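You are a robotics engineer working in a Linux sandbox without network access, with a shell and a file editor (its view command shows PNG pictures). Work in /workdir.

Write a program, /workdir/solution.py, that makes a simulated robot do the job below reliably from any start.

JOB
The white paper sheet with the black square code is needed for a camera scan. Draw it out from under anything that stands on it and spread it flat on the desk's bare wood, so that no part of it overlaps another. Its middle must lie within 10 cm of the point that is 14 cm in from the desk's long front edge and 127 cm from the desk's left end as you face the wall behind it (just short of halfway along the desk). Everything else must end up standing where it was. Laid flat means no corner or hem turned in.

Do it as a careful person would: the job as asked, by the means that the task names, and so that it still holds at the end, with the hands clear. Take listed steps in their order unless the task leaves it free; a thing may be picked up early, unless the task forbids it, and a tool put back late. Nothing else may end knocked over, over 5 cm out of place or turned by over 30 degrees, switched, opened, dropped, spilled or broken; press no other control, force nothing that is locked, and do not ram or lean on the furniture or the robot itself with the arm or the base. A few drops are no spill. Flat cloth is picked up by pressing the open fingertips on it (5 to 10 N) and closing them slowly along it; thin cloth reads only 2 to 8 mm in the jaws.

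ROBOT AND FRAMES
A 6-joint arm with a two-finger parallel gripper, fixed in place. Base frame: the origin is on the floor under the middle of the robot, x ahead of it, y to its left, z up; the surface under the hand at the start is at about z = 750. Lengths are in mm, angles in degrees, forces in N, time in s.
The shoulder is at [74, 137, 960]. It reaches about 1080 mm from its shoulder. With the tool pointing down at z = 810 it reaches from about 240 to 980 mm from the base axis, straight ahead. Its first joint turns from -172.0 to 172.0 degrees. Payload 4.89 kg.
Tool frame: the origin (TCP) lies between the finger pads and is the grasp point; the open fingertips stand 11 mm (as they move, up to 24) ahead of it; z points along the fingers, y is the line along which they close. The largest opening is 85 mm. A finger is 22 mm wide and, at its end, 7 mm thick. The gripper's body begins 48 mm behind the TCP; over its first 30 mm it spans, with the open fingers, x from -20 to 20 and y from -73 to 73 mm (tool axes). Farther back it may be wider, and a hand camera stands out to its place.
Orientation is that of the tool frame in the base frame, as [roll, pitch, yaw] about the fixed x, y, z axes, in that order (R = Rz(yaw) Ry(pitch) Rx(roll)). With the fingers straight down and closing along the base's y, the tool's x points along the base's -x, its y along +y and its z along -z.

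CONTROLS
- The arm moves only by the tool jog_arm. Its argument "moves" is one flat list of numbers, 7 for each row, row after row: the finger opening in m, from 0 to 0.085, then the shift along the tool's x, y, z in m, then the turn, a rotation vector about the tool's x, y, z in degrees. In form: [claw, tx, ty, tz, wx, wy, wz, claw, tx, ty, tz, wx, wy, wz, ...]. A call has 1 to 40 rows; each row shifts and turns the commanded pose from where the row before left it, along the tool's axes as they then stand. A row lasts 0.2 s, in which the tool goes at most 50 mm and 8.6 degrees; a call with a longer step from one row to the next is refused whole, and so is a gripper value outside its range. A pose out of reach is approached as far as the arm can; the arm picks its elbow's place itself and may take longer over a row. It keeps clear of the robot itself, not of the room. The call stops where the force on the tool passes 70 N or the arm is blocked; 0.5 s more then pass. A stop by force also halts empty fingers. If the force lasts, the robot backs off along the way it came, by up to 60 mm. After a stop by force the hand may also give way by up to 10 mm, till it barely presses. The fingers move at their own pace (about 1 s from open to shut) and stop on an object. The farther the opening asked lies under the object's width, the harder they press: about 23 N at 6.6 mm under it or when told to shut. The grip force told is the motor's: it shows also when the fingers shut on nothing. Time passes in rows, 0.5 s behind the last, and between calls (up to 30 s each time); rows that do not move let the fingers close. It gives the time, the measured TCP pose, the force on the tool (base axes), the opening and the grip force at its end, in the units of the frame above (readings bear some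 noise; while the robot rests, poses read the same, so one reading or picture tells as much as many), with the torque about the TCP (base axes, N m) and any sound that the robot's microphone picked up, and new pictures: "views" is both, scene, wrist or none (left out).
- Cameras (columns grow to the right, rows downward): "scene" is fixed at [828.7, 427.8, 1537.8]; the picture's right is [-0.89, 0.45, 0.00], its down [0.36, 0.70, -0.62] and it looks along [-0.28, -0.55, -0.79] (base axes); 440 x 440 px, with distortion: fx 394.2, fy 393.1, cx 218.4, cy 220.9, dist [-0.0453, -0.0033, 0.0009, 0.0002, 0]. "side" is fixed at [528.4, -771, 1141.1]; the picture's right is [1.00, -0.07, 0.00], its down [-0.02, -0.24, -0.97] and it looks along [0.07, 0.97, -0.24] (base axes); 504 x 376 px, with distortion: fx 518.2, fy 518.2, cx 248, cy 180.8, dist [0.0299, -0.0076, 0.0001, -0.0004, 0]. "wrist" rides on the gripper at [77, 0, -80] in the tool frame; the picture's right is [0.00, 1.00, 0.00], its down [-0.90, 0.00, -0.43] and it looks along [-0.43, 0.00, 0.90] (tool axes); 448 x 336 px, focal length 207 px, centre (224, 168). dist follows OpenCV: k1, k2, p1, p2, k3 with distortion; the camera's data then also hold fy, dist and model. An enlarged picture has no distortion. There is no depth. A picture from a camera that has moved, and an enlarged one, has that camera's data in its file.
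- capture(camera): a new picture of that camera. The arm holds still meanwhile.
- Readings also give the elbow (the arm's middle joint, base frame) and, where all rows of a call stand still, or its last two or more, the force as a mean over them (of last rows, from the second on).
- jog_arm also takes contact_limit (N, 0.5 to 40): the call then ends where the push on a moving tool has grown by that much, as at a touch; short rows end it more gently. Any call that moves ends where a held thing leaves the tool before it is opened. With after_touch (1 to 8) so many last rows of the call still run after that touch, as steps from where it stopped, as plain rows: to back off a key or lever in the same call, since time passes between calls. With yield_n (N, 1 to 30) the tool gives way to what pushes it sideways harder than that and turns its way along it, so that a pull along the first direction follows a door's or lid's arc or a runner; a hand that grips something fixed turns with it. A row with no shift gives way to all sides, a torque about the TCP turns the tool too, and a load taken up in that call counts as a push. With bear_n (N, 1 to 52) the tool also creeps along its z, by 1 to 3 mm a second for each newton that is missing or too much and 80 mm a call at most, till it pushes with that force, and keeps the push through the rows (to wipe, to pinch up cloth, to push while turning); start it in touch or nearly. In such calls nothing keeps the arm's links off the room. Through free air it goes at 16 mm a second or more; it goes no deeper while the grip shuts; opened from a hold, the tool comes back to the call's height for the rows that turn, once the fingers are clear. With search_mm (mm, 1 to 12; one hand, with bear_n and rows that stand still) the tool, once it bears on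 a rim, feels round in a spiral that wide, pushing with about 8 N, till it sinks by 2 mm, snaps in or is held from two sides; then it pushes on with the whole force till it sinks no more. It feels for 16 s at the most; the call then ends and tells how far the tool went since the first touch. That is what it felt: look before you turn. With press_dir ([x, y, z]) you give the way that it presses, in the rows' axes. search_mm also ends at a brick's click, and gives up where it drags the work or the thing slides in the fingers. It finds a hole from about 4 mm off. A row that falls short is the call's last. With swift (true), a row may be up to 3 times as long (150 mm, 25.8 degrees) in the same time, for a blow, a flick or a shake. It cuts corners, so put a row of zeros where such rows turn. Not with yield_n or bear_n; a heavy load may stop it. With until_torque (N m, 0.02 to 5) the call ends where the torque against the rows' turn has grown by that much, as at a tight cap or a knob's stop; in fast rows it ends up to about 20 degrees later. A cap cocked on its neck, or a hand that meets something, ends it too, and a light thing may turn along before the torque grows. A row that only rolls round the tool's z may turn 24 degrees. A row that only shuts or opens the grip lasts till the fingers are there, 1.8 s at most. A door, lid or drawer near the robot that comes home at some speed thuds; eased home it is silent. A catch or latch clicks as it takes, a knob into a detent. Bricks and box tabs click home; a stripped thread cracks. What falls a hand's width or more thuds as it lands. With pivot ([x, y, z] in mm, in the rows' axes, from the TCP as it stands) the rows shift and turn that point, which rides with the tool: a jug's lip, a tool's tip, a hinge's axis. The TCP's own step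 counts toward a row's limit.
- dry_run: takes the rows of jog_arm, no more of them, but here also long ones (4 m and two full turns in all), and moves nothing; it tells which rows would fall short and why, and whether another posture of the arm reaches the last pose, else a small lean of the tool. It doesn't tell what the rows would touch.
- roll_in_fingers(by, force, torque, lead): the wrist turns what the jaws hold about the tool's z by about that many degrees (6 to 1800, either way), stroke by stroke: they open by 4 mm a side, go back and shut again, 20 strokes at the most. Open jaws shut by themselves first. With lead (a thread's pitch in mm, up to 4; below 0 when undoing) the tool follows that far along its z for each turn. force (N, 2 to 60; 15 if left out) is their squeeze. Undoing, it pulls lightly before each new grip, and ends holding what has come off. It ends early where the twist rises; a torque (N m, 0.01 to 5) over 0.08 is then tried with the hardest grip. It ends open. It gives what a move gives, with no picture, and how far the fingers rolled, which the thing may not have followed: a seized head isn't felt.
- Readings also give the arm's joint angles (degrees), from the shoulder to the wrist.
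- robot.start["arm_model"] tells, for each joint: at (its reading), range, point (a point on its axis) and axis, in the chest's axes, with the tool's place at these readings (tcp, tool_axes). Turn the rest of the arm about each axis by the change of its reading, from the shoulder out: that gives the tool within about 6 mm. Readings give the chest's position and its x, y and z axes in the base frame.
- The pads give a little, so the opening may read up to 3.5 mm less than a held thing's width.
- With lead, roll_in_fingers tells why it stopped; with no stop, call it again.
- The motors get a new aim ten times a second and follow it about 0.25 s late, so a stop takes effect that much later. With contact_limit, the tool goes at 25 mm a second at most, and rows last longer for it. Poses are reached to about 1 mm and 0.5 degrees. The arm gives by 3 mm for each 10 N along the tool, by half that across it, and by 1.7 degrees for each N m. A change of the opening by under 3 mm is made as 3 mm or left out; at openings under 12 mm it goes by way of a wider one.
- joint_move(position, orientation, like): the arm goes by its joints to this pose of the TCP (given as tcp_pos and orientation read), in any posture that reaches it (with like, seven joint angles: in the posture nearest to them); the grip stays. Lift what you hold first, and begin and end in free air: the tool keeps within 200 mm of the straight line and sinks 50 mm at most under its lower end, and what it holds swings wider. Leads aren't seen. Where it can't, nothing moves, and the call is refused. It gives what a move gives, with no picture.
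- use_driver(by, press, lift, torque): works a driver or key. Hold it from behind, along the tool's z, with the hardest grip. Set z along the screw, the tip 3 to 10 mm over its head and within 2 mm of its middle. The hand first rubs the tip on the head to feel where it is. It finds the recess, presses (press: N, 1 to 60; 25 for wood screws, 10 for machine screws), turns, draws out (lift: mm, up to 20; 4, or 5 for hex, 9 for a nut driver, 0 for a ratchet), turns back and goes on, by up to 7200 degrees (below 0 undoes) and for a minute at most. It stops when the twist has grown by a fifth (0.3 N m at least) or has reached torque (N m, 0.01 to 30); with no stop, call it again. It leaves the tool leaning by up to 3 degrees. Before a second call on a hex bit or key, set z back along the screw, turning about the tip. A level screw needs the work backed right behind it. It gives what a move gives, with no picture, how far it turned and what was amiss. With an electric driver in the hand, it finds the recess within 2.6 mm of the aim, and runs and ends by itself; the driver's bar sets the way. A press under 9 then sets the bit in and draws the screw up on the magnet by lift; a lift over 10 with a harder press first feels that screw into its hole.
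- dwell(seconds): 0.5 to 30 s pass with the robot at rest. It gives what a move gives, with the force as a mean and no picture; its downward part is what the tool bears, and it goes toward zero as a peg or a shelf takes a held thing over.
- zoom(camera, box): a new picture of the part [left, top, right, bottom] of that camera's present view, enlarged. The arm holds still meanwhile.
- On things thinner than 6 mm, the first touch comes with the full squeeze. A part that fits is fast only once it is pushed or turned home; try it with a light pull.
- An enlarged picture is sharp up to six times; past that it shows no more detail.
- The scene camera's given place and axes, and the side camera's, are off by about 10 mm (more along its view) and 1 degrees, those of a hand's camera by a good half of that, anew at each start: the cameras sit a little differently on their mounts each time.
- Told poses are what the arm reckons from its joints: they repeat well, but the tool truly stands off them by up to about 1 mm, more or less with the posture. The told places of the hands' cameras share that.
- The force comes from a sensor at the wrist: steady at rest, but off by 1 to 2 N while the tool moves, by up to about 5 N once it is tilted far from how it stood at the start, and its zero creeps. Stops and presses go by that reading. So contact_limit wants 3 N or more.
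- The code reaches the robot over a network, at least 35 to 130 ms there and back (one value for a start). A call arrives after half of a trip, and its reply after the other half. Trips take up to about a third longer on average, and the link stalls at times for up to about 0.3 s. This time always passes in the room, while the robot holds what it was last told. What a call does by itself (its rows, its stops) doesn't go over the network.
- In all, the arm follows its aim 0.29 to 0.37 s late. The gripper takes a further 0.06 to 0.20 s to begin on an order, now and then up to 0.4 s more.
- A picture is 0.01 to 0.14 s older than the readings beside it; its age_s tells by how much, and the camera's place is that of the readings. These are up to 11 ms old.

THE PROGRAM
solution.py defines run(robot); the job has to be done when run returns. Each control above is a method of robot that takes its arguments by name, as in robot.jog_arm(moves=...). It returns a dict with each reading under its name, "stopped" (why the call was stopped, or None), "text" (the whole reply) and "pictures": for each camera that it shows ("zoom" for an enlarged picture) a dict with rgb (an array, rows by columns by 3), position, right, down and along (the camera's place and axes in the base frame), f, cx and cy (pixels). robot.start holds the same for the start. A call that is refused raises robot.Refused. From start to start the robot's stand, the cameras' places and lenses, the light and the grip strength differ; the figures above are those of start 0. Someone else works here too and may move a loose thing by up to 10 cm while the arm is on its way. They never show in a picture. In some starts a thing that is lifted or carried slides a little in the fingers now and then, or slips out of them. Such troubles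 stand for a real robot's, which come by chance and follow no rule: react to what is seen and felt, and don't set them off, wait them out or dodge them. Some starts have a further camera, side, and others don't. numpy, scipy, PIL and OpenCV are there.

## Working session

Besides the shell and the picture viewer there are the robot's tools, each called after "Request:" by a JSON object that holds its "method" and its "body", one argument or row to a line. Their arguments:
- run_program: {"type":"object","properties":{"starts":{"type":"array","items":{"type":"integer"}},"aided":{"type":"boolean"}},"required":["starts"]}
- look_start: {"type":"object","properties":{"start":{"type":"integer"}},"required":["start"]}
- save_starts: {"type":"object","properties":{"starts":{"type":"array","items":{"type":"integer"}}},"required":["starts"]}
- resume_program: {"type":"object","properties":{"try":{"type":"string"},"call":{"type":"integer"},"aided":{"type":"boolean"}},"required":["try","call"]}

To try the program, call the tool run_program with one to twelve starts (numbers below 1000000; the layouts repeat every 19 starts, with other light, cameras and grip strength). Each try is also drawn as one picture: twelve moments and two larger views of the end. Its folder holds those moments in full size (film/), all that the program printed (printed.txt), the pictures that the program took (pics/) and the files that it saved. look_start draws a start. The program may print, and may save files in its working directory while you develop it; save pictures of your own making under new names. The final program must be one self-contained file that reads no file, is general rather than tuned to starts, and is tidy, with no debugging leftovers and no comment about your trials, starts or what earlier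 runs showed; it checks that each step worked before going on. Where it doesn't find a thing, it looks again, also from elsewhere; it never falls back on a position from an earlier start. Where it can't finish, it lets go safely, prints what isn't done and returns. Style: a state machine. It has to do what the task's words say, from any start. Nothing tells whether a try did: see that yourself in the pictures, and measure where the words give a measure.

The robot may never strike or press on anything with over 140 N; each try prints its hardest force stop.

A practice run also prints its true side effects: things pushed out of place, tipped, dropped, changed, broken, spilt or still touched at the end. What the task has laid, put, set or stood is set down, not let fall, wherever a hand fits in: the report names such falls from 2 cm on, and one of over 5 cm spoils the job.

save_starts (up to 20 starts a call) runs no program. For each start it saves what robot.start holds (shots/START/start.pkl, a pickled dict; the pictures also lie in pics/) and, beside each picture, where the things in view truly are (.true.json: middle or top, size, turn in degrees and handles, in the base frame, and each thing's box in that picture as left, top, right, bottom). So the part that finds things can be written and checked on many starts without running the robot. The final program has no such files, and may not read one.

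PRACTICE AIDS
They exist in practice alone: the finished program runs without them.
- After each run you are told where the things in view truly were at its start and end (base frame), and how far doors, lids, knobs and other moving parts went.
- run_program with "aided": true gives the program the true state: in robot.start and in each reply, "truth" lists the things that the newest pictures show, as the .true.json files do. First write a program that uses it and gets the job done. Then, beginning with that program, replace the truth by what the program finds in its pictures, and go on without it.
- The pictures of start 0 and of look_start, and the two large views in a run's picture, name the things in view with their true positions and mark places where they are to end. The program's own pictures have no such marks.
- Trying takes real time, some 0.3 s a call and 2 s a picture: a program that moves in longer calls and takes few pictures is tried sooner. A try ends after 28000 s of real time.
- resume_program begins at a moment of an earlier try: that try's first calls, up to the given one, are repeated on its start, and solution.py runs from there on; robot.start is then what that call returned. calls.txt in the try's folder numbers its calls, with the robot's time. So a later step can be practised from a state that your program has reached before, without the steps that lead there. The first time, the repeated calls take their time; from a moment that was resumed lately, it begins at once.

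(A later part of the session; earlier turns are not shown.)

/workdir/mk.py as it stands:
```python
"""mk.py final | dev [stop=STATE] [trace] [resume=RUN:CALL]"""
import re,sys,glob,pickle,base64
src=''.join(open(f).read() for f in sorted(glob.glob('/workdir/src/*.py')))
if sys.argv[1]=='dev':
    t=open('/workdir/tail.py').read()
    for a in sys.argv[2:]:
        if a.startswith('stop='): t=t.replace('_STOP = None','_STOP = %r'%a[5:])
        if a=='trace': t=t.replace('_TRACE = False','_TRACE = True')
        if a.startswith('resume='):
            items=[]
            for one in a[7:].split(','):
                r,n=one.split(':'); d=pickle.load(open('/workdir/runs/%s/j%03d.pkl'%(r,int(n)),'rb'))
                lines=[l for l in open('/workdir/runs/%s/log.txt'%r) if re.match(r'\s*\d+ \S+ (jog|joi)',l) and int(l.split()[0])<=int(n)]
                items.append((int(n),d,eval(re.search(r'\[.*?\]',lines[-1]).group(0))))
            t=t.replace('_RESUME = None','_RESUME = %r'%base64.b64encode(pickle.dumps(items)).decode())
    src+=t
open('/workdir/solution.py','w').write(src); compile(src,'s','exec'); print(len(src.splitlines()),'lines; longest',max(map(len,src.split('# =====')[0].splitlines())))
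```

```bash
cd /workdir && ls && ls src old runs | head -150 && diff -r src old/src_068
```

```text
body.py
cal19.pkl
cal19b.pkl
cl.py
cs.py
dev.py
e1.py
ex.py
exp.py
last.sh
ld.sh
lg.sh
lib.py
mk.py
mk.sh
mont.py
old
pics
runs
rv.sh
shots
show.py
sm.sh
sm2.sh
solution.py
sp.py
src
start0
t1.py
t10.py
t11.py
t12.py
t13.py
t14.py
t15.py
t16.py
t2.py
t20.py
t21.py
t22.py
t23.py
t24.py
t25.py
t26.py
t27.py
t28.py
t3.py
t30.py
t4.py
t5.py
t6.py
t7.py
t8.py
t9.py
tail.py
te.sh
tile.py
tl.py
tow_e.py
tri.py
tw.sh
tw2.sh
wh.sh
wl.sh
wr.sh
wx.sh
old:
src1
src_035
src_039
src_044
src_054
src_066
src_068

runs:
002_start1
003_start0
004_start10
004_start5
004_start7
004_start8
005_start0
006_start0
007_start0
008_start0
009_start0
010_start0
011_start0
012_start0
013_start0
014_start0
015_start0
016_start0
017_start0
018_start0
019_start0
019_start1
019_start11
019_start12
019_start13
019_start15
019_start18
019_start2
019_start3
019_start4
019_start6
019_start9
020_start0
021_start0
022_start1
023_start1
023_start3
024_start3
025_start3
026_start1
027_start3
028_start3
029_start3
030_start1
031_start3
032_start1
033_start1
034_start1
035_start0
035_start2
035_start4
035_start5
035_start7
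035_start8
036_start0
037_start0
038_start1
039_start0
039_start2
039_start4
039_start5
039_start7
039_start8
040_start7
041_start0
041_start1
041_start11
041_start3
041_start5
041_start7
042_start0
043_start5
044_start7
045_start0
045_start11
045_start13
045_start3
045_start5
045_start7
046_start1
046_start2
046_start4
046_start6
046_start8
046_start9
047_start9
048_start9
049_start9
050_start9
051_start9
052_start2
053_start9
054_start10
054_start12
054_start14
054_start15
054_start16
054_start17
055_start120
055_start241
055_start363
055_start484
055_start609
055_start730
056_start241
057_start241
058_start241
059_start241
060_start241
061_start241
062_start241
063_start241
064_start241
065_start241
066_start20
066_start21
066_start22
066_start23
066_start24
066_start25
067_start26
067_start27
067_start28
067_start29
067_start30
067_start31
068_start32
068_start33
068_start34
068_start35
068_start36
068_start37
069_start1001
069_start2052
069_start3107
069_start4160
069_start5219
069_start6274
070_start140498
070_start18386
diff -r src/70_job.py old/src_068/70_job.py
53,59c53,58
< # The wires. A fingertip that touched the sheet would drag it, so there the shut, upright fingers rest on the
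< # wires alone and take them along in short paces. They keep to the straight part left of the bow, as the bend
< # could hook on them. On the mat the parted fingers push the wires, leaning more the nearer they come to
< # their place, to reach in under what overhangs there.
< PACE, PACE_LAG, PACE_LEAN = 14.0, 3.0, 1.0
< PACE_SPOT = (-10.0, 2.0)                    # from the rear wire's bow to where the heel lands
< SWEEP_LEANS, SWEEP_YAW = ((-100, -50, -8), (25, 35, 41)), -3.0
---
> # The wires. A fingertip that touched the sheet would drag it, so there the upright fingertips rest on the wires
> # alone and take them along in short paces, since the wires lag. On the mat the hand leans and pushes them; it
> # leans more the nearer it comes to their place, to reach in under what overhangs there.
> SWEEP_OVERLAP, SWEEP_YAW = 10.0, -3.0
> PACE, PACE_LAG, PACE_LEAN = 12.5, 4.5, 1.0
> MAT_LEANS = ((-100, -50, -8), (25, 35, 41))
470a470
>         hand, yaw = self.hand, self.yaw + SWEEP_YAW
473c473
<         if not (-160 < ahead < 1 and abs(aside) < 15 and unplace(lane, self.seen[RECEIVER][:2])[1] > 85):
---
>         if not (-160 < ahead < 1 and abs(aside) < 25 and unplace(lane, self.seen[RECEIVER][:2])[1] > 85):
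475c475,478
<         edge = next((halt for halt in range(-150, -30) if not self.on_sheet(place(lane, (halt, 2)), 14)), None)
---
> 
>         def heel(ahead, up=0.0):
>             return self.near(lane, (ahead, np.interp(ahead, (-140, -80), (np.clip(aside, -4, 4), 0)), up))
>         edge = next((halt for halt in range(-150, -30) if not self.on_sheet(heel(halt), 14)), None)
479,481c482
<             stroke = [(halt, np.interp(halt, (edge, -80), (2, 0)), np.interp(halt, *SWEEP_LEANS))
<                       for halt in np.linspace(edge, -8, 6)]
<             self.rub_along(lane, [stroke], COMB, 4.0)
---
>             force, strokes = 4.0, [[(halt, np.interp(halt, *MAT_LEANS)) for halt in np.linspace(edge, -8, 6)]]
483,492c484,487
<             first, left = np.add((ahead, aside), PACE_SPOT)
<             halts = np.linspace(first, edge - 4, int((edge - 4 - first) / PACE) + 2)
<             paces = [[(a, left, PACE_LEAN), (b + PACE_LAG, left, PACE_LEAN)] for a, b in zip(halts, halts[1:])]
<             self.rub_along(lane, paces, SHUT, 3.0)
< 
<     def rub_along(self, lane, strokes, claw, force):
<         """Rubs the heel along strokes of (ahead, left, lean) in the wires' lane, coming and going from above."""
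<         hand, upright = self.hand, attitude(self.yaw + SWEEP_YAW)
<         hand.claw = claw
<         hand.go(self.near(lane, (-120, 2, 210)), upright)
---
>             halts = np.linspace(ahead - SWEEP_OVERLAP, edge, int((edge - ahead + SWEEP_OVERLAP) / PACE) + 2)
>             force, strokes = 3.0, [[(a, PACE_LEAN), (b + PACE_LAG, PACE_LEAN)] for a, b in zip(halts, halts[1:])]
>         hand.claw = COMB
>         hand.go(heel(-120, 210), attitude(yaw))
494,498c489,491
<             hand.creep(self.near(lane, (-120, 2, 45)), upright)
<             for stroke in strokes:
<                 (spot, axes), *rest = [(self.near(lane, halt[:2]), attitude(self.yaw + SWEEP_YAW, halt[2]))
<                                        for halt in stroke]
<                 hand.creep(spot + [0, 0, 8] - axes @ HEEL, axes)
---
>             hand.creep(heel(-120, 45), attitude(yaw))
>             for (halt, lean), *rest in strokes:
>                 hand.creep(heel(halt, 8) - attitude(yaw, lean) @ HEEL, attitude(yaw, lean))
500,501c493,494
<                 for spot, axes in rest:
<                     hand.rub(HEEL, spot, axes, force, step=2.5)
---
>                 for halt, lean in rest:
>                     hand.rub(HEEL, heel(halt), attitude(yaw, lean), force, step=2.5)
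505,506c498,499
<             hand.go(self.near(lane, (-90, 0, 47)), attitude(self.yaw, 5), step=15)
<             hand.go(self.near(lane, (-112, 2, 210)), attitude(self.yaw), step=20)
---
>             hand.go(heel(-90, 47), attitude(self.yaw, 5), step=15)
>             hand.go(heel(-112, 210), attitude(self.yaw), step=20)
```

```bash
cd /workdir && mkdir -p old/src_076 && cp src/*.py old/src_076/ && cp old/src_068/* src/ && python mk.py final && cmp solution.py runs/070_start7333/solution.py && echo identical && wc solution.py && sed -n 1,140p src/70_job.py
```

```text
1238 lines; longest 113
identical
 1238  7182 61067 solution.py
# ------------------------------------------------------------------ the state machine

class State(Enum):
    """The steps in their order; each is run by the method of Job that has its name."""

    FIND_SHEET = 'finding the sheet'
    CALIBRATE = 'calibrating the hand camera'
    MEASURE_DESK = 'measuring the desk'
    NOTE_PLACES = 'finding the things that stand on the sheet'
    PARK_PHONE = 'setting the phone aside'
    DRAW_SHEET = 'drawing the sheet out'
    FIND_WIRES = 'finding the wires on the sheet'
    RETURN_WIRES = 'putting the wires back'
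    FREE_SHEET = 'working the sheet from under the receiver'
    RETURN_RECEIVER = 'putting the receiver back'
    OPEN_STAND = "opening the receiver's stand as it was"
    LAY_SHEET = 'laying the sheet flat in its place'
    RETURN_PHONE = 'putting the phone back'
    END = 'ending'


# A step is left out when one that it needs was given up.
NEEDS = {State.CALIBRATE: [State.FIND_SHEET], State.MEASURE_DESK: [State.CALIBRATE],
         State.NOTE_PLACES: [State.MEASURE_DESK], State.PARK_PHONE: [State.NOTE_PLACES],
         State.DRAW_SHEET: [State.PARK_PHONE], State.FIND_WIRES: [State.DRAW_SHEET],
         State.RETURN_WIRES: [State.FIND_WIRES], State.FREE_SHEET: [State.DRAW_SHEET],
         State.RETURN_RECEIVER: [State.NOTE_PLACES], State.OPEN_STAND: [State.RETURN_RECEIVER],
         State.LAY_SHEET: [State.FREE_SHEET, State.RETURN_RECEIVER], State.RETURN_PHONE: [State.NOTE_PLACES]}
MOST_VISITS, MOST_SETBACKS = 20, 6

# Camera places relative to the sheet, and the camera's roll, for the calibration
CALIBRATION_EYES = (((-300, -40, 330), 0), ((-230, -240, 300), -35), ((-330, 0, 250), 45), ((-190, -70, 400), 0))

# The phone. It topples forward if it lands on its stand, so it is carried and set down a little more upright.
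PHONE_HOLD = np.array([-4.0, 0.0, -19.0])   # from its middle to where it is gripped
PHONE_LEAN = 78.0
PHONE_LIFT = 9.0
CARRY_TILT, LANDING_TILT = PHONE.tilt + 2, PHONE.tilt + 4
PHONE_BERTH = (5.0, 9.0)                    # kept (ahead, left) from the plug that hangs before its right edge
PHONE_FAR, PHONE_CLOSE = (-190, 70), (-108, 23)   # halts (ahead, up) on the way to it
PHONE_LANE = (20.0, 24.0)                   # it passes the plug this far to the left, at least and at most,
PHONE_ROOM = 120.0                          # and if it can, this far from the receiver's middle

# The tow starts just in front of the receiver. Its path is given as (share of the way to the mat's edge, mm to
# the left, yaw): straight till the sheet is out from under the big drone's leg, as a twist would crease it
# there, and then turned so that its far corner swings clear of the small drone's foot.
TOW_SPOT = (-40.0, 10.0)
TOW_PATH = ((0.2, 2, 0), (0.42, 6, 0), (0.57, 8, 8), (0.8, 8, 8), (1.0, 7, 7))
TOW_LEAN, TOW_FORCE = 38.0, 22.0
DRAWN_DEPTH = 30.0                          # the receiver's middle stays this far on the mat
LOAD_SPOT, LOAD_RADIUS = (12.0, -7.0), 53.0  # middle and spread of the receiver's friction on the ground

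# The wires. A fingertip that touched the sheet would drag it, so there the upright fingertips rest on the wires
# alone and take them along in short paces, since the wires lag. On the mat the hand leans and pushes them; it
# leans more the nearer it comes to their place, to reach in under what overhangs there.
SWEEP_OVERLAP, SWEEP_YAW = 10.0, -3.0
PACE, PACE_LAG, PACE_LEAN = 12.5, 4.5, 1.0
MAT_LEANS = ((-100, -50, -8), (25, 35, 41))
WIRE_EYES = ((-220, -10, 320), (-190, -5, 280), (-250, -15, 260))

# The receiver is pushed on its screen, clear of its buttons, as (ahead, up, lean). On paper its stand sticks
# and folds, so a low push keeps the load off it; on the mat a high push slides it open. So does pressing on
# the top edge and easing that back.
LOW_PUSH, HIGH_PUSH = (-12.0, 20.0, 42.0), (-4.0, 47.0, 50.0)
PULL = (-90.0, 6.0)                         # the sheet's way between two pushes
STAND_LEAN, STAND_FORCE = 58.0, 12.0


class Job:
    """Each state looks first. It passes on if its aim is met; otherwise it acts and has itself checked."""

    def __init__(self, robot):
        self.hand = Hand(robot)
        self.failures = (Setback, robot.Refused, ValueError)   # the last from a fit to a useless picture
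        self.state = State.FIND_SHEET
        self.visits, self.setbacks, self.undone = Counter(), Counter(), {}
        self.home, self.seen = {}, {}       # poses of the things at first, and as last seen or expected
        self.wires = []
        self.z = self.wood_z = TABLE_HEIGHT  # heights of the mat and of the wood
        self.yaw = 0.0                      # the desk's
        self.wood = self.mat_edge = self.goal = self.park = self.tilt = None
        self.tows = self.bumps = 0
        self.check_again = False

    def run(self):
        while self.state is not State.END:
            self.step()
        for state, reason in self.undone.items():
            print(f'Not done: {state.value} ({reason}).')
        if not self.undone:
            print('Done: the sheet lies flat in its place and the other things are back where they were.')

    def step(self):
        state = self.state
        self.visits[state] += 1
        missing = [need.value for need in NEEDS.get(state, []) if need in self.undone]
        if missing:
            self.undone.setdefault(state, f'it needs {missing[0]}')
        elif self.visits[state] > MOST_VISITS:
            self.undone.setdefault(state, 'it did not come right')
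        if state in self.undone:
            self.state = list(State)[list(State).index(state) + 1]
            return
        try:
            self.state = getattr(self, state.name.lower())()
        except self.failures as setback:
            print(f'Setback in {state.value}: {setback}.')
            self.setbacks[state] += 1
            if self.setbacks[state] >= MOST_SETBACKS:
                self.undone[state] = str(setback)

    # ---- places and looks

    def near(self, spot, offset=(0, 0, 0)):
        """The point at an offset from a spot of the surface."""
        return np.r_[spot[:2], self.z] + turn('z', self.yaw) @ np.r_[offset, 0][:3]

    def depth(self, spots):
        """How far beyond the mat's front edge spots lie."""
        return unplace(self.mat_edge, spots[..., :2])[..., 0]

    def ground(self, spot):
        return self.wood_z if self.mat_edge is not None and self.depth(spot) < -15 else self.z

    def flip(self, flipped):
        if flipped != self.hand.flipped:
            elsewhere = np.array([-8, -20, 8]) * (sum(self.setbacks.values()) % 4)
            self.hand.flip(self.near(self.home[SHEET], elsewhere + [-437, -143, 0]))

    def locate(self, thing, reach=110):
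        """Looks for a thing around its expected pose, more widely from each further viewpoint."""
        self.flip(False)
        expected = self.seen[thing]
        for count, eye in enumerate(thing.eyes):
            view = self.hand.look(self.near(expected, eye), self.near(expected), thing.zoom / (1 + 0.3 * count))
            pose = thing.find(view, expected, reach + 40 * count, self.ground(expected))
            if pose is not None:
                self.seen[thing] = pose
                return pose
        raise Setback(f'the {thing.name} is not in sight')
```

```bash
cd /workdir && sed -n 140,620p src/70_job.py
```

```text
        raise Setback(f'the {thing.name} is not in sight')

    # ---- the survey

    def find_sheet(self):
        self.hand.claw = OPEN
        for left in (-50, -250, 150):
            self.hand.go(self.near((470, left), (0, 0, 350)), attitude(lean=12))
            pose = SHEET.find(self.hand.view(), np.array([800.0, left + 50]), 250, self.z)
            if pose is not None:
                self.home[SHEET] = self.seen[SHEET] = pose
                return State.CALIBRATE
        raise Setback('the sheet is not in sight')

    def calibrate(self):
        middle = self.near(self.home[SHEET])
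        target = self.near(middle, (-30, 0))
        elsewhere = self.setbacks[State.CALIBRATE] * np.array([-12, -20, 5])
        self.flip(True)
        views = [self.hand.view(target, 2)]
        self.flip(False)
        views += [self.hand.look(middle + eye + elsewhere, target, 2, roll) for eye, roll in CALIBRATION_EYES]
        result = find_mount(views, middle, self.z)
        if result is None:
            raise Setback('the views do not agree')
        self.hand.mount, self.z = result
        return State.MEASURE_DESK

    def measure_desk(self):
        sheet, elsewhere = self.home[SHEET], 30 * self.setbacks[State.MEASURE_DESK]
        self.hand.go(self.near(sheet, (-450, -110 - elsewhere, 350 + elsewhere)), attitude(lean=12))
        view = self.hand.view()
        ahead = self.near(sheet, (-250, -50))
        self.wood = np.median(tint(view.sample(at_height(grid(ahead, 40, 120, 4), self.z))), axis=(0, 1))
        front = find_wood_end(view, self.wood, np.r_[ahead[:2], 180], 450, 300, self.z)
        self.mat_edge = find_wood_end(view, self.wood, np.r_[ahead[:2], 0], 250, 300, self.z)
        if front is None or self.mat_edge is None:
            raise Setback("the desk's front edge or the mat's is not in sight")
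        desk = front - [0, 0, 180]
        self.yaw = desk[2]
        end_view = self.hand.look(self.near(desk, (25, 90 + elsewhere, 550)),
                                  self.near(desk, (GOAL_FROM_FRONT, GOAL_FROM_LEFT)), 2 / (1 + elsewhere / 150))
        start = np.r_[place(desk, (GOAL_FROM_FRONT, GOAL_FROM_LEFT / 2)), self.yaw + 90]
        end = find_wood_end(end_view, self.wood, start, GOAL_FROM_LEFT, 110, self.z)
        if end is None:
            raise Setback("the desk's left end is not in sight")
        left = unplace(desk, end[:2])[1] - GOAL_FROM_LEFT
        self.goal = np.r_[place(desk, (GOAL_FROM_FRONT + EDGE_MARGIN, left)), self.yaw]

        def bare(spot, half_x, half_y):
            return is_wood(view, at_height(grid(spot, half_x, half_y, 4), self.z), self.wood).mean() > 0.85
        parks = [self.near(self.goal, (ahead, left)) for ahead in (85, 30) for left in (-245, -300)]
        self.park = next((park for park in parks if bare(self.near(park, (25, 0)), 50, 55)), None)
        if self.park is None or not bare(self.goal, *SHEET_HALF):
            raise Setback('there is no bare wood for the sheet and the phone')
        return State.NOTE_PLACES

    def note_places(self):
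        self.home[SHEET] = self.locate(SHEET)
        for panel in (PHONE, RECEIVER):
            self.seen.setdefault(panel, self.home[SHEET])
            self.home[panel] = self.locate(panel, 150)
        self.tilt = self.receiver_stance()[4]
        return State.PARK_PHONE

    # ---- the phone

    def park_phone(self):
        if np.linalg.norm(self.locate_phone()[:2] - self.park[:2]) < 25:
            return State.DRAW_SHEET
        self.carry_phone(outward=True)
        return State.PARK_PHONE

    def return_phone(self):
        distance, angle = apart(self.locate_phone(), self.home[PHONE])
        if distance > min(20 + 5 * self.bumps, 35) or angle > 12:
            self.check_again = True
            self.carry_phone(outward=False)
            return State.RETURN_PHONE
        again, self.check_again = self.check_again, False
        return State.RETURN_RECEIVER if again else State.END

    def phone_stance(self, pose, ahead=0.0, up=0.0):
        """The hand's pose for holding the phone by its sides, moved ahead and up."""
        middle = np.r_[pose[:2], self.z + PHONE.middle_height]
        return middle + turn('z', pose[2]) @ (PHONE_HOLD + [ahead, 0, up]), attitude(pose[2], PHONE_LEAN, 180)

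    def face_phone(self, halt):
        """Looks at the phone from a halt on the way to gripping it; gives its pose or None."""
        expected = self.seen[PHONE]
        self.flip(True)
        self.hand.go(*self.phone_stance(expected, *halt), step=30)
        view = self.hand.view(self.near(expected, (0, 0, PHONE.middle_height)), 1.4)
        pose = PHONE.find(view, expected, 110, self.ground(expected))
        if pose is not None:
            self.seen[PHONE] = pose
        return pose

    def locate_phone(self):
        pose = self.face_phone(PHONE_FAR) if self.hand.flipped else None
        return self.locate(PHONE) if pose is None else pose

    def phone_route(self, pose, outward):
        """Halts on the rest of the way between the phone's home and its parking place, through the lane."""
        home = self.home[PHONE]
        ahead, left = PHONE_BERTH
        room = unplace(np.r_[home[:2], self.yaw], self.near(self.seen[RECEIVER], (0, -PHONE_ROOM))[:2])[1]
        lane = np.clip(room, *PHONE_LANE)
        offsets = ((ahead, left), (ahead, lane), (-65 - self.depth(home), lane))
        corners = np.array([self.near(home, offset) for offset in offsets] + [self.park])[:, :2]
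        corners = corners if outward else corners[::-1]
        legs = np.diff(corners, axis=0)
        shares = np.clip(((pose[:2] - corners[:-1]) * legs).sum(1) / ((legs ** 2).sum(1) + 1e-6), 0, 1)
        joins = corners[:-1] + shares[:, None] * legs
        leg = np.linalg.norm(joins - pose[:2], axis=1).argmin()
        halts = [np.r_[place(pose, (ahead if outward else 0, 0)), pose[2]]]
        for corner in at_height(np.r_[joins[leg:leg + 1], corners[leg + 1:]], home[2]):
            halts += list(np.linspace(halts[-1], corner, int(apart(halts[-1], corner)[0] / 85) + 2)[1:])
        return halts

    def carry_phone(self, outward):
        """Takes the phone along its route just clear of the ground and sets it down; early if it slips."""
        hand = self.hand
        self.face_phone(PHONE_FAR)
        try:
            for _ in range(3):
                expected, pose = self.seen[PHONE], self.face_phone(PHONE_CLOSE)
                if pose is not None and (np.array(apart(pose, expected)) < [9, 4]).all():
                    break
            else:
                raise Setback('the phone is not where it was seen')
            self.hold_and_carry(pose, outward)
        finally:
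            hand.go(*self.phone_stance(self.seen[PHONE], *PHONE_FAR), step=30)

    def hold_and_carry(self, pose, outward):
        hand, hold = self.hand, None
        middle = self.z + PHONE.middle_height
        try:
            hand.creep(*self.phone_stance(pose))
            hand.grip(PHONE_GRIP)
            hold = Hold(hand, PHONE, np.r_[pose[:2], middle, pose[2], PHONE.tilt])
            for halt in self.phone_route(pose, outward):
                before = hand.tcp
                arrived = hold.bring(halt, middle + PHONE_LIFT, CARRY_TILT)
                held = hold.watch()
                if not arrived and hold.stance()[2] > middle + PHONE_LIFT / 2:
                    print('The phone has touched something; taking a new hold.')
                    self.bumps += 1
                    back = (before - hand.tcp) * [1, 1, 0]
                    hand.shift(back * 10 / max(np.linalg.norm(back), 10))
                    hold.watch()
                    break
                if not (arrived and held) or hold.has_slid():
                    print('The phone has slipped; taking a new hold.')
                    break
        finally:
            if hold is not None:
                self.set_down(hold)
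            hand.grip(OPEN)
            hand.shift(-80 * hand.axes[:, 2])

    def set_down(self, hold):
        """Lowers the held phone, clear of the mat's edge, until its lower edge is seen to be on the ground."""
        for limit in (3.0, 5.0, 8.0):
            pose = self.seen[PHONE] = hold.stance()[[0, 1, 3]]
            if not hold.gripped():
                return
            foot = self.depth(place(pose, (-14, 0)))
            if abs(foot) < 14:
                pose[:2] = self.near(pose, (np.copysign(14, foot) - foot, 0))[:2]
            standing = self.ground(place(pose, (-14, 0))) + PHONE.middle_height
            hold.bring(pose, standing + 7, LANDING_TILT)
            self.hand.lower(16, 2.0, limit)
            hold.watch()
            *_, z, _, tilt = hold.stance()
            if z < standing + 4 and abs(tilt - LANDING_TILT) < 3:
                return

    # ---- the sheet

    def draw_sheet(self):
        sheet, home = self.locate(SHEET), self.home[RECEIVER]
        receiver = self.seen[RECEIVER] = carried(self.home[SHEET], sheet, home)
        start = np.r_[self.near(home, TOW_SPOT)[:2], self.yaw]
        spot = carried(self.home[SHEET], sheet, start)
        path = [np.r_[self.near(start, (share * (9 - self.depth(start)), left))[:2], self.yaw + yaw]
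                for share, left, yaw in TOW_PATH]
        path = [halt for halt in path if self.depth(halt) < self.depth(spot) - 12]
        if path and self.depth(receiver) > DRAWN_DEPTH + 30:
            self.tow(spot, path)
        elif self.depth(receiver) > DRAWN_DEPTH + 8:
            drawn = np.r_[self.near(home, (DRAWN_DEPTH - self.depth(home), 8))[:2], home[2] - 2]
            self.steer(sheet, place(receiver, LOAD_SPOT), carried(receiver, drawn, sheet))
        else:
            return State.FIND_WIRES
        return State.DRAW_SHEET

    def tow(self, spot, path):
        """Pulls the loaded sheet over the mat with the leaning fingers, pressing harder each time."""
        hand, axes = self.hand, attitude(spot[2], TOW_LEAN)
        force = TOW_FORCE + 4 * min(self.tows, 3)
        self.tows += 1
        hand.claw = RAKE
        for offset, step in (((-210, -100, 125), 40), ((-90, -5, 35), 30), ((0, 0, 17), 20)):
            hand.go(self.near(spot, offset) - axes @ HEEL, axes, step)
        try:
            # The fingers spread as the load grows; forced open by it, they would snap back and crease the paper.
            hand.land(HEEL, self.z, 7.0)
            hand.claw += SPREAD
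            hand.bear(13.0)
            hand.claw += SPREAD
            for halt in path:
                hand.rub(HEEL, halt, attitude(halt[2], TOW_LEAN), force)
        finally:
            self.seen[SHEET] = self.seen[SHEET] + np.r_[hand.point(HEEL)[:2] - spot[:2], 0]
            hand.shift([0, 0, 30])
            hand.go(self.near(hand.tcp, (-90, -100, 150)), axes)

    def steer(self, sheet, load, target):
        """Slides the loaded sheet to a pose, pulling on the line along which the load's friction acts."""
        way = place(target, unplace(sheet, load)) - load
        spots = self.press_spots(sheet)
        arms = spots - load
        moments = arms[:, 0] * way[1] - arms[:, 1] * way[0] - LOAD_RADIUS ** 2 * np.radians(target[2] - sheet[2])
        costs = abs(moments) / np.linalg.norm(way) + 0.1 * np.linalg.norm(arms, axis=1)
        self.slide(sheet, spots[costs.argmin()], [target], 12.0)

    def press_spots(self, sheet):
        """Spots of the sheet that rest on the wood, with room for the upright hand beside the receiver."""
        spots = place(sheet, grid((0, 0), *(SHEET_HALF - 20), 4).reshape(-1, 2))
        left = unplace(np.r_[self.home[RECEIVER][:2], self.yaw], spots)[:, 1]
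        spots = spots[(self.depth(spots) < -25) & (left < -60)]
        if not len(spots):
            raise Setback('no part of the sheet rests on the wood')
        return spots

    def slide(self, sheet, spot, poses, force):
        """Presses the upright fingers on a spot of the sheet and takes the sheet through the poses."""
        hand = self.hand
        press = np.r_[spot, self.yaw - (poses[-1][2] - sheet[2]) / 2]
        hand.claw = SHUT
        hand.go(self.near(spot, (-30, -10, 160)), attitude(press[2]))
        hand.go(self.near(spot, (0, 0, 40)), attitude(press[2]), step=20)
        try:
            hand.land(TIP, self.z, force)
            self.wood_z = hand.point(TIP)[2]
            for pose in poses:
                halt = carried(sheet, pose, press)
                hand.rub(TIP, halt, attitude(halt[2]), force, step=4.0)
                self.seen[SHEET] = pose
        finally:
            hand.shift([0, 0, 30])
            hand.go(self.near(hand.tcp, (-20, -10, 220)), hand.axes)

    def is_loaded(self):
        return self.on_sheet(place(self.seen[RECEIVER], RECEIVER_FEET), 4)

    def free_sheet(self):
        """Pushes the receiver home along the sheet and draws the sheet out again, till the two have parted."""
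        receiver, sheet, home = self.locate(RECEIVER), self.locate(SHEET, 150), self.home[RECEIVER]
        if not self.is_loaded():
            return State.RETURN_RECEIVER
        if self.depth(receiver) < self.depth(home) - 15:
            self.push(receiver, np.r_[self.near(home, (3, 14))[:2], home[2]])
        else:
            spots = self.press_spots(sheet)
            spot = spots[np.linalg.norm((spots - receiver[:2]) * [0.3, 1], axis=1).argmin()]
            drawn = np.r_[self.near(sheet, PULL)[:2], sheet[2]]
            self.slide(sheet, spot, [drawn], 10.0)
            self.seen[RECEIVER] = (receiver + carried(sheet, drawn, receiver)) / 2
        return State.FREE_SHEET

    def lay_sheet(self):
        sheet = self.locate(SHEET, 150)
        if self.is_loaded():
            return State.FREE_SHEET
        goal = np.r_[self.goal[:2], sheet[2] + wrap(self.yaw - sheet[2], 180)]
        distance, angle = apart(sheet, goal)
        if distance > 20 or angle > 6:
            spots = self.press_spots(sheet)
            spot = spots[np.linalg.norm(spots - sheet[:2], axis=1).argmin()]
            self.slide(sheet, spot, [sheet + (goal - sheet) * [0.5, 0.5, 0], goal], 10.0)
            return State.LAY_SHEET
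        slanting = (-300, -40 - 15 * self.setbacks[State.LAY_SHEET], 330)   # so that a raised corner shows
        view = self.hand.look(self.near(sheet, slanting), self.near(sheet), SHEET.zoom)
        if not SHEET.lies_open(view, sheet, self.wood, self.wood_z):
            raise Setback('the sheet does not lie open on bare wood')
        return State.RETURN_PHONE

    # ---- the wires

    def find_wires(self):
        sheet, found = self.seen[SHEET], {}
        target = self.near(place(sheet, (70, 50)))
        for eye in ((-120, 0, 320), (-140, -20, 290), (-100, 0, 300)):
            view = self.hand.look(self.near(self.home[SHEET], eye), target, 2.2)
            found = max(found, find_wires_on_sheet(view, sheet, self.seen[RECEIVER], self.z), key=len)
            if len(found) > 1:
                break
        if not found:
            raise Setback('no wire is in sight')
        self.wires = list(found)
        for wire, pose in found.items():
            self.seen[wire], self.home[wire] = pose, carried(sheet, self.home[SHEET], pose)
        return State.RETURN_WIRES

    def return_wires(self):
        end = min((self.home[wire] for wire in self.wires), key=self.depth)
        middle, poses = (carried(self.home[SHEET], self.seen[SHEET], end) + end) / 2, {}
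        for eye in WIRE_EYES:
            view = self.hand.look(self.near(end, eye), self.near(middle), 2.6)
            found = {wire: wire.find(view, middle, apart(middle, end)[0] + 20, self.z)
                     for wire in self.wires if wire not in poses}
            poses.update({wire: pose for wire, pose in found.items() if pose is not None})
            if len(poses) == len(self.wires):
                break
        astray = [pose for wire, pose in poses.items() if apart(pose, self.home[wire])[0] > 25]
        if not astray and len(poses) == len(self.wires):
            return State.FREE_SHEET
        # A wire would show on the white sheet, so one that is not seen lies on the dark mat and is swept for.
        if astray or self.setbacks[State.RETURN_WIRES] < 2:
            self.sweep(min(astray, key=self.depth, default=end), end)
            self.seen[RECEIVER] = carried(self.home[SHEET], self.locate(SHEET), self.home[RECEIVER])
        if not astray:
            raise Setback('a wire is not in sight')
        return State.RETURN_WIRES

    def sweep(self, start, end):
        """Takes the wires from start to just off the sheet or, if they are off it, from its edge to end."""
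        hand, yaw = self.hand, self.yaw + SWEEP_YAW
        lane = np.r_[self.near(end, (0, -3))[:2], self.yaw]
        ahead, aside = unplace(lane, start[:2])
        if not (-160 < ahead < 1 and abs(aside) < 25 and unplace(lane, self.seen[RECEIVER][:2])[1] > 85):
            raise Setback('there is no room for the hand at the wires')

        def heel(ahead, up=0.0):
            return self.near(lane, (ahead, np.interp(ahead, (-140, -80), (np.clip(aside, -4, 4), 0)), up))
        edge = next((halt for halt in range(-150, -30) if not self.on_sheet(heel(halt), 14)), None)
        if edge is None:
            raise Setback("the sheet still covers the wires' place")
        if ahead > edge + 2:
            force, strokes = 4.0, [[(halt, np.interp(halt, *MAT_LEANS)) for halt in np.linspace(edge, -8, 6)]]
        else:
            halts = np.linspace(ahead - SWEEP_OVERLAP, edge, int((edge - ahead + SWEEP_OVERLAP) / PACE) + 2)
            force, strokes = 3.0, [[(a, PACE_LEAN), (b + PACE_LAG, PACE_LEAN)] for a, b in zip(halts, halts[1:])]
        hand.claw = COMB
        hand.go(heel(-120, 210), attitude(yaw))
        try:
            hand.creep(heel(-120, 45), attitude(yaw))
            for (halt, lean), *rest in strokes:
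                hand.creep(heel(halt, 8) - attitude(yaw, lean) @ HEEL, attitude(yaw, lean))
                hand.land(HEEL, self.z, force, step=2.0)
                for halt, lean in rest:
                    hand.rub(HEEL, heel(halt), attitude(yaw, lean), force, step=2.5)
                hand.shift([0, 0, 8])
        finally:
            hand.shift([0, 0, max(self.z + 8 - hand.point(HEEL)[2], 0)])
            hand.go(heel(-90, 47), attitude(self.yaw, 5), step=15)
            hand.go(heel(-112, 210), attitude(self.yaw), step=20)

    def on_sheet(self, spot, margin):
        return (abs(unplace(self.seen[SHEET], spot[..., :2])) < SHEET_HALF + margin).all(-1).any()

    # ---- the receiver

    def return_receiver(self):
        pose, home = self.locate(RECEIVER), self.home[RECEIVER]
        distance, angle = apart(pose, home)
        short = self.depth(home) - self.depth(pose)
        if short > 8 or angle > 8:
            self.push(pose, np.r_[self.near(home, (max(3 - short, 0), 8))[:2], home[2]])
            return State.RETURN_RECEIVER
        if distance > 40:
            raise Setback('the receiver stands beside its place')
        return State.OPEN_STAND

    def push(self, pose, target):
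        """Pushes the receiver to a pose along a smooth curve, since it goes the way that its back faces."""
        hand = self.hand
        manner = LOW_PUSH if self.is_loaded() else HIGH_PUSH
        length, aside = unplace(target, pose[:2]) * [-1, 1]
        rest = aside - np.clip(aside, -length / 4, length / 4)
        course = CubicHermiteSpline([-length, 0], [aside, rest], [np.tan(np.radians(pose[2] - target[2])), 0])

        def stance(pose, ahead=0.0, left=0.0, up=0.0):
            axes = attitude(pose[2], manner[2])
            toe = np.r_[place(pose, (manner[0] + ahead, left)), self.z + manner[1] + up]
            return toe - axes @ TOE, axes
        hand.claw = FORK
        hand.go(*stance(pose, -120, -70, 110))
        hand.go(*stance(pose, -55, 0, 25), step=30)
        try:
            hand.creep(*stance(pose, -20))
            for ahead in np.linspace(-length, 0, int(length / 22) + 2):
                heading = np.degrees(np.arctan(course(ahead, 1)))
                halt = np.r_[place(target, (ahead, course(ahead))), target[2] + heading]
                hand.creep(*stance(halt), step=3.0, limit=10.0)
                self.seen[RECEIVER] = halt
        finally:
            hand.shift(turn('z', self.yaw) @ [-60, 0, 15])
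            hand.go(self.near(hand.tcp, (-90, -80, 150)), hand.axes)

    def receiver_stance(self):
        pose, eye = self.seen[RECEIVER], RECEIVER.eyes[self.setbacks[self.state] % len(RECEIVER.eyes)]
        view = self.hand.look(self.near(pose, eye), self.near(pose, (0, 0, RECEIVER.middle_height)), 3.0)
        stance = RECEIVER.find_stance(view, pose, 30, self.z)
        if stance is None:
            raise Setback('the receiver is not in sight')
        return stance

    def open_stand(self):
        hand, stance = self.hand, self.receiver_stance()
        if stance[4] < self.tilt + 2.5:
            return State.LAY_SHEET
        if self.visits[State.OPEN_STAND] > 4:
            raise Setback('it still stands steeper than it did')
        top = stance[:3] + RECEIVER.axes(stance) @ [-1, -3, RECEIVER.size[2] / 2]
        way = RECEIVER.size[2] * np.radians(stance[4] - self.tilt) + 4
        axes = attitude(stance[3], STAND_LEAN)

        def heel(*offset):
            return top + turn('z', stance[3]) @ offset
        hand.claw = NARROW
        hand.go(heel(-130, -70, 110) - axes @ HEEL, axes)
        hand.go(heel(-45, 0, 25) - axes @ HEEL, axes, step=25)
        try:
            hand.creep(heel(0, 0, 12) - axes @ HEEL, axes)
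            hand.land(HEEL, top[2], STAND_FORCE, step=2.0)
            hand.rub(HEEL, heel(way, 0, 0), axes, STAND_FORCE, step=1.0)
        finally:
            hand.shift([0, 0, 14])
            hand.go(heel(-130, -70, 110) - axes @ HEEL, axes)
        return State.OPEN_STAND


def run(robot):
    Job(robot).run()
```

```bash
cd /workdir && cat src/45_wires.py && sed -n 1,60p src/60_hand.py && cat wh.sh wx.sh ex.py
```

```text
# ------------------------------------------------------------------ the wires

class Wire:
    """A thin red or dark wire. Its pose is that of the bow near its middle, where two fingertips can push it."""

    def __init__(self, course, red):
        self.name = 'red wire' if red else 'dark wire'
        self.course, self.red = course, red
        along = np.gradient(course, axis=0)
        self.normals = along[:, ::-1] * [1, -1] / np.linalg.norm(along, axis=1, keepdims=True)

    def contrast(self, view, image, spots, yaw, z):
        """Laid at each of the spots, how far the image stands out over both sides of its course."""
        courses = (place(np.r_[0, 0, yaw], self.course + side * self.normals) for side in (0, -2.2, 2.2))
        on, left, right = (view.sample(at_height(spots[:, None] + course, z + WIRE_THICKNESS / 2), image)
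                           for course in courses)
        return np.clip(on - np.maximum(left, right), -0.05, 0.3)

    def find(self, view, near, reach, z):
        """Its pose up to reach before or behind the pose near, or None; its halves may have turned apart."""
        rgb = blur(view.rgb, 0.8)
        image = redness(rgb) if self.red else -np.log(rgb.max(-1) + 20)
        spots = grid(near, reach, 18, 1.0).reshape(-1, 2)
        yaws = near[2] + np.arange(-36, 37, 1.5)
        halves = (np.array_split(self.contrast(view, image, spots, yaw, z), 2, axis=1) for yaw in yaws)
        scores = np.array([[first.mean(1), second.mean(1)] for first, second in halves])
        totals = scores.max(0).mean(0)
        best = totals.argmax()
        rival = totals[abs(spots - spots[best])[:, 0] > 12].max()
        if totals[best] < max(0.11, 1.4 * rival) or scores[:, :, best].max(0).min() < 0.08:
            return None
        return np.r_[spots[best], yaws[scores[:, :, best].argmax(0)].mean()]


def thin_course(spots, step):
    """The middle line of a patch of spots that lie step apart, if it is long, thin and smooth; else None."""
    spread = spots - spots.mean(0)
    along = spread @ np.linalg.svd(spread, full_matrices=False)[2][0]
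    if np.ptp(along) < 70 or len(spots) * step ** 2 / np.ptp(along) > 5:
        return None
    stations = np.arange(along.min() + 1.5, along.max() - 1.5, 3.0)
    course = np.array([spots[abs(along - station) < 1.5].mean(0) for station in stations])
    return course if np.linalg.norm(np.diff(course, 2, axis=0), axis=1).mean() < 0.6 else None


def find_wires_on_sheet(view, sheet, receiver, z):
    """The wires that lie on the sheet's blank part, clear of the receiver, with their poses."""
    step = 0.5
    local = grid((0, 0), *(SHEET_HALF + 12), step)
    points = at_height(place(sheet, local), z + WIRE_THICKNESS / 2)
    rgb = blur(view.sample(points), 1.0)
    white = whiteness(rgb)
    disc = cv2.getStructuringElement(cv2.MORPH_ELLIPSE, (11, 11))
    ground = cv2.morphologyEx(white, cv2.MORPH_CLOSE, disc)
    ahead, left = np.moveaxis(unplace(receiver, points[..., :2]), -1, 0)
    clear = (ahead > RECEIVER_DEPTH) | (left < -RECEIVER.size[1] / 2 - 10)
    clear &= view.shows(points) & (abs(local).max(-1) > CODE_HALF)
    paper = (abs(local) < SHEET_HALF + 2).all(-1) & (ground > np.percentile(white, 80) - 0.9)
    reddish = cv2.morphologyEx(rgb[..., 0] - rgb[..., 1], cv2.MORPH_TOPHAT, disc) > 22
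    dark = paper & (ground - white > 0.25) & (blur(reddish.astype(np.float32), 1.0) < 0.02)
    wires = {}
    for red, mask in ((False, dark), (True, reddish)):
        labels = cv2.connectedComponents((mask & clear).astype(np.uint8))[1]
        for label in np.flatnonzero(np.bincount(labels.ravel())[1:] > 150) + 1:
            course = thin_course(points[labels == label][:, :2], step)
            if course is not None and paper[labels == label].mean() > 0.5:
                middle = np.arange(-5, 6) + len(course) // 2
                chords = (course[middle - 4] + course[middle + 4]) / 2
                pose = np.r_[chords[unplace(receiver, chords)[:, 0].argmax()], 0.0]
                wires[Wire(unplace(pose, course), red)] = pose
    return wires


# ------------------------------------------------------------------ the hand

class Setback(Exception):
    """A step did not work."""


class Hand:
    """The arm with its gripper and camera, moved by poses in the base frame."""

    def __init__(self, robot):
        self.robot = robot
        self.note(robot.start)
        self.claw = min(self.opening, OPEN)
        self.flipped = False
        self.mount = np.zeros(6)
        self.lens = View(robot.start['pictures']['wrist'], self.mount)
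        self.camera_place = (self.lens.eye - self.tcp) @ self.axes
        self.camera_axes = self.axes.T @ self.lens.axes

    def note(self, reply):
        self.tcp = np.array(reply['tcp_pos'], float)
        self.axes = Rotation.from_euler('xyz', reply['orientation'], degrees=True).as_matrix()
        self.opening = reply['opening']
        self.stopped = reply['stopped']

    def point(self, local):
        return self.tcp + self.axes @ local

    def jog(self, rows, **options):
        """Runs rows of (shift, turn) in the tool's axes; tells whether they ran without a stop."""
        for first in range(0, len(rows), 40):
            moves = [np.r_[self.claw / 1000, row[:3] / 1000, row[3:]] for row in rows[first:first + 40]]
            self.note(self.robot.jog_arm(moves=np.concatenate(moves).tolist(), **options))
            if self.stopped:
                return False
        return True

    def move(self, tcp, axes, step, spin, **options):
        """Goes straight to a pose, by step mm and spin degrees a row at most."""
        shift = tcp - self.tcp
        twist = Rotation.from_matrix(self.axes.T @ axes).as_rotvec(degrees=True)
        count = int(max(np.linalg.norm(shift) / step, np.linalg.norm(twist) / spin)) + 1
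        turned = Rotation.from_rotvec(np.outer(np.arange(count) / count, twist), degrees=True).as_matrix()
        return self.jog([np.r_[shift @ self.axes @ each, twist] / count for each in turned], **options)

    def go(self, tcp, axes, step=40.0):
        """A move through free air."""
        if not self.move(tcp, axes, step, 8.0) or np.linalg.norm(tcp - self.tcp) > 8:
            raise Setback(f'the arm did not get to {tcp.round()}')

    def creep(self, tcp, axes, step=5.0, limit=6.0):
        """A slow move close to things, which ends at a touch."""
        if not self.move(tcp, axes, step, 2.0, contact_limit=limit):
            raise Setback(f'the hand was stopped near {self.tcp.round()}')

    def shift(self, offset):
        """A short move away from a touch."""
        self.move(self.tcp + offset, self.axes, 15.0, 8.0)

    def lower(self, depth, step, limit):
#!/bin/bash
python - "$@" <<'P'
import sys,re,numpy as np
from scipy.spatial.transform import Rotation as R
for run in sys.argv[1:]:
    print('##',run); on=True
    for l in open(f'/workdir/runs/{run}/log.txt'):
        if l.startswith('==='): on='RETURN_WIRES' in l
        if not on: continue
        w=' '.join(sorted(re.findall(r'(?:black|red j)\(.*?\)',l))).replace('black','b').replace('red j','r'); s=re.search(r'sheet\((\S+)',l); s=s.group(1) if s else ''
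        m=re.match(r'\s*(\d+) \S+ jog \[(.*?)\] \[(.*?)\] F \[(.*?)\] op (\S+)',l)
        if m and 'bear_n' in l:
            p,o,f=([float(x) for x in m.group(k).split(',')] for k in (2,3,4))
            h=np.array(p)+R.from_euler('xyz',o,degrees=True).apply([11,0,24])
            print(m.group(1),'heel %.1f,%.1f,%.1f lean %.0f F%.0f'%(*h,o[1],f[2]),w,s)
        elif 'capture' in l or 'zoom' in l: print('   see',w,s)
        elif l.startswith(('#','lane')): print(l.rstrip())
P
#!/bin/bash
python - "$@" <<'P'
import sys,re
for run in sys.argv[1:]:
  print('##',run)
  for l in open(f'/workdir/runs/{run}/log.txt'):
    w=' '.join(sorted(re.findall(r'(?:black|red j)\(.*?\)',l))).replace('black','b').replace('red j','r'); s=re.search(r'sheet\((\S+)',l); s=s.group(1) if s else ''
    m=re.match(r'\s*(\d+) \S+ jog \[(.*?)\] \[(.*?)\] F \[(.*?)\] op (\S+)',l)
    if m: last='%s ori[%s] F[%s] %s %s %s'%(m.group(1),m.group(3),m.group(4),w,s,'STOP' if 'touch' in l or 'contact' in l.split('}')[-1] else '')
    if l.startswith('# toe'): print(l.rstrip()[2:],last)
    elif l.startswith('#'): print(l.rstrip())
    elif 'capture' in l or 'zoom' in l: print('   see',w,s)
P
"""ex.py resume=RUN:CALL file : builds solution.py = program + dev wrapper whose job.run is replaced by experiment(job) from file"""
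import sys,subprocess
subprocess.run(['python','mk.py','dev']+[a for a in sys.argv[1:] if not a.endswith('.py')],check=True)
s=open('solution.py').read().replace("    job.run()\n","    experiment(job)\n")
s+='''
def snap(job, cam='wrist', box=None):
    r = job.hand.robot
    return r.capture(camera=cam) if box is None else r.zoom(camera=cam, box=box)
def scene_box(job, p, half=37):
    pic = job.hand.robot._r.capture(camera='scene')['pictures']['scene'] if not hasattr(job,'_sc') else job._sc
    if not hasattr(job,'_sc'): job.hand.robot.n += 1
    job._sc = pic
    u, v = View(pic, np.zeros(6)).pixels(np.array(p, float))
    return [int(u-half), int(v-half), int(u+half), int(v+half)]
'''+open([a for a in sys.argv[1:] if a.endswith('.py')][0]).read()
open('solution.py','w').write(s); compile(s,'s','exec')
```

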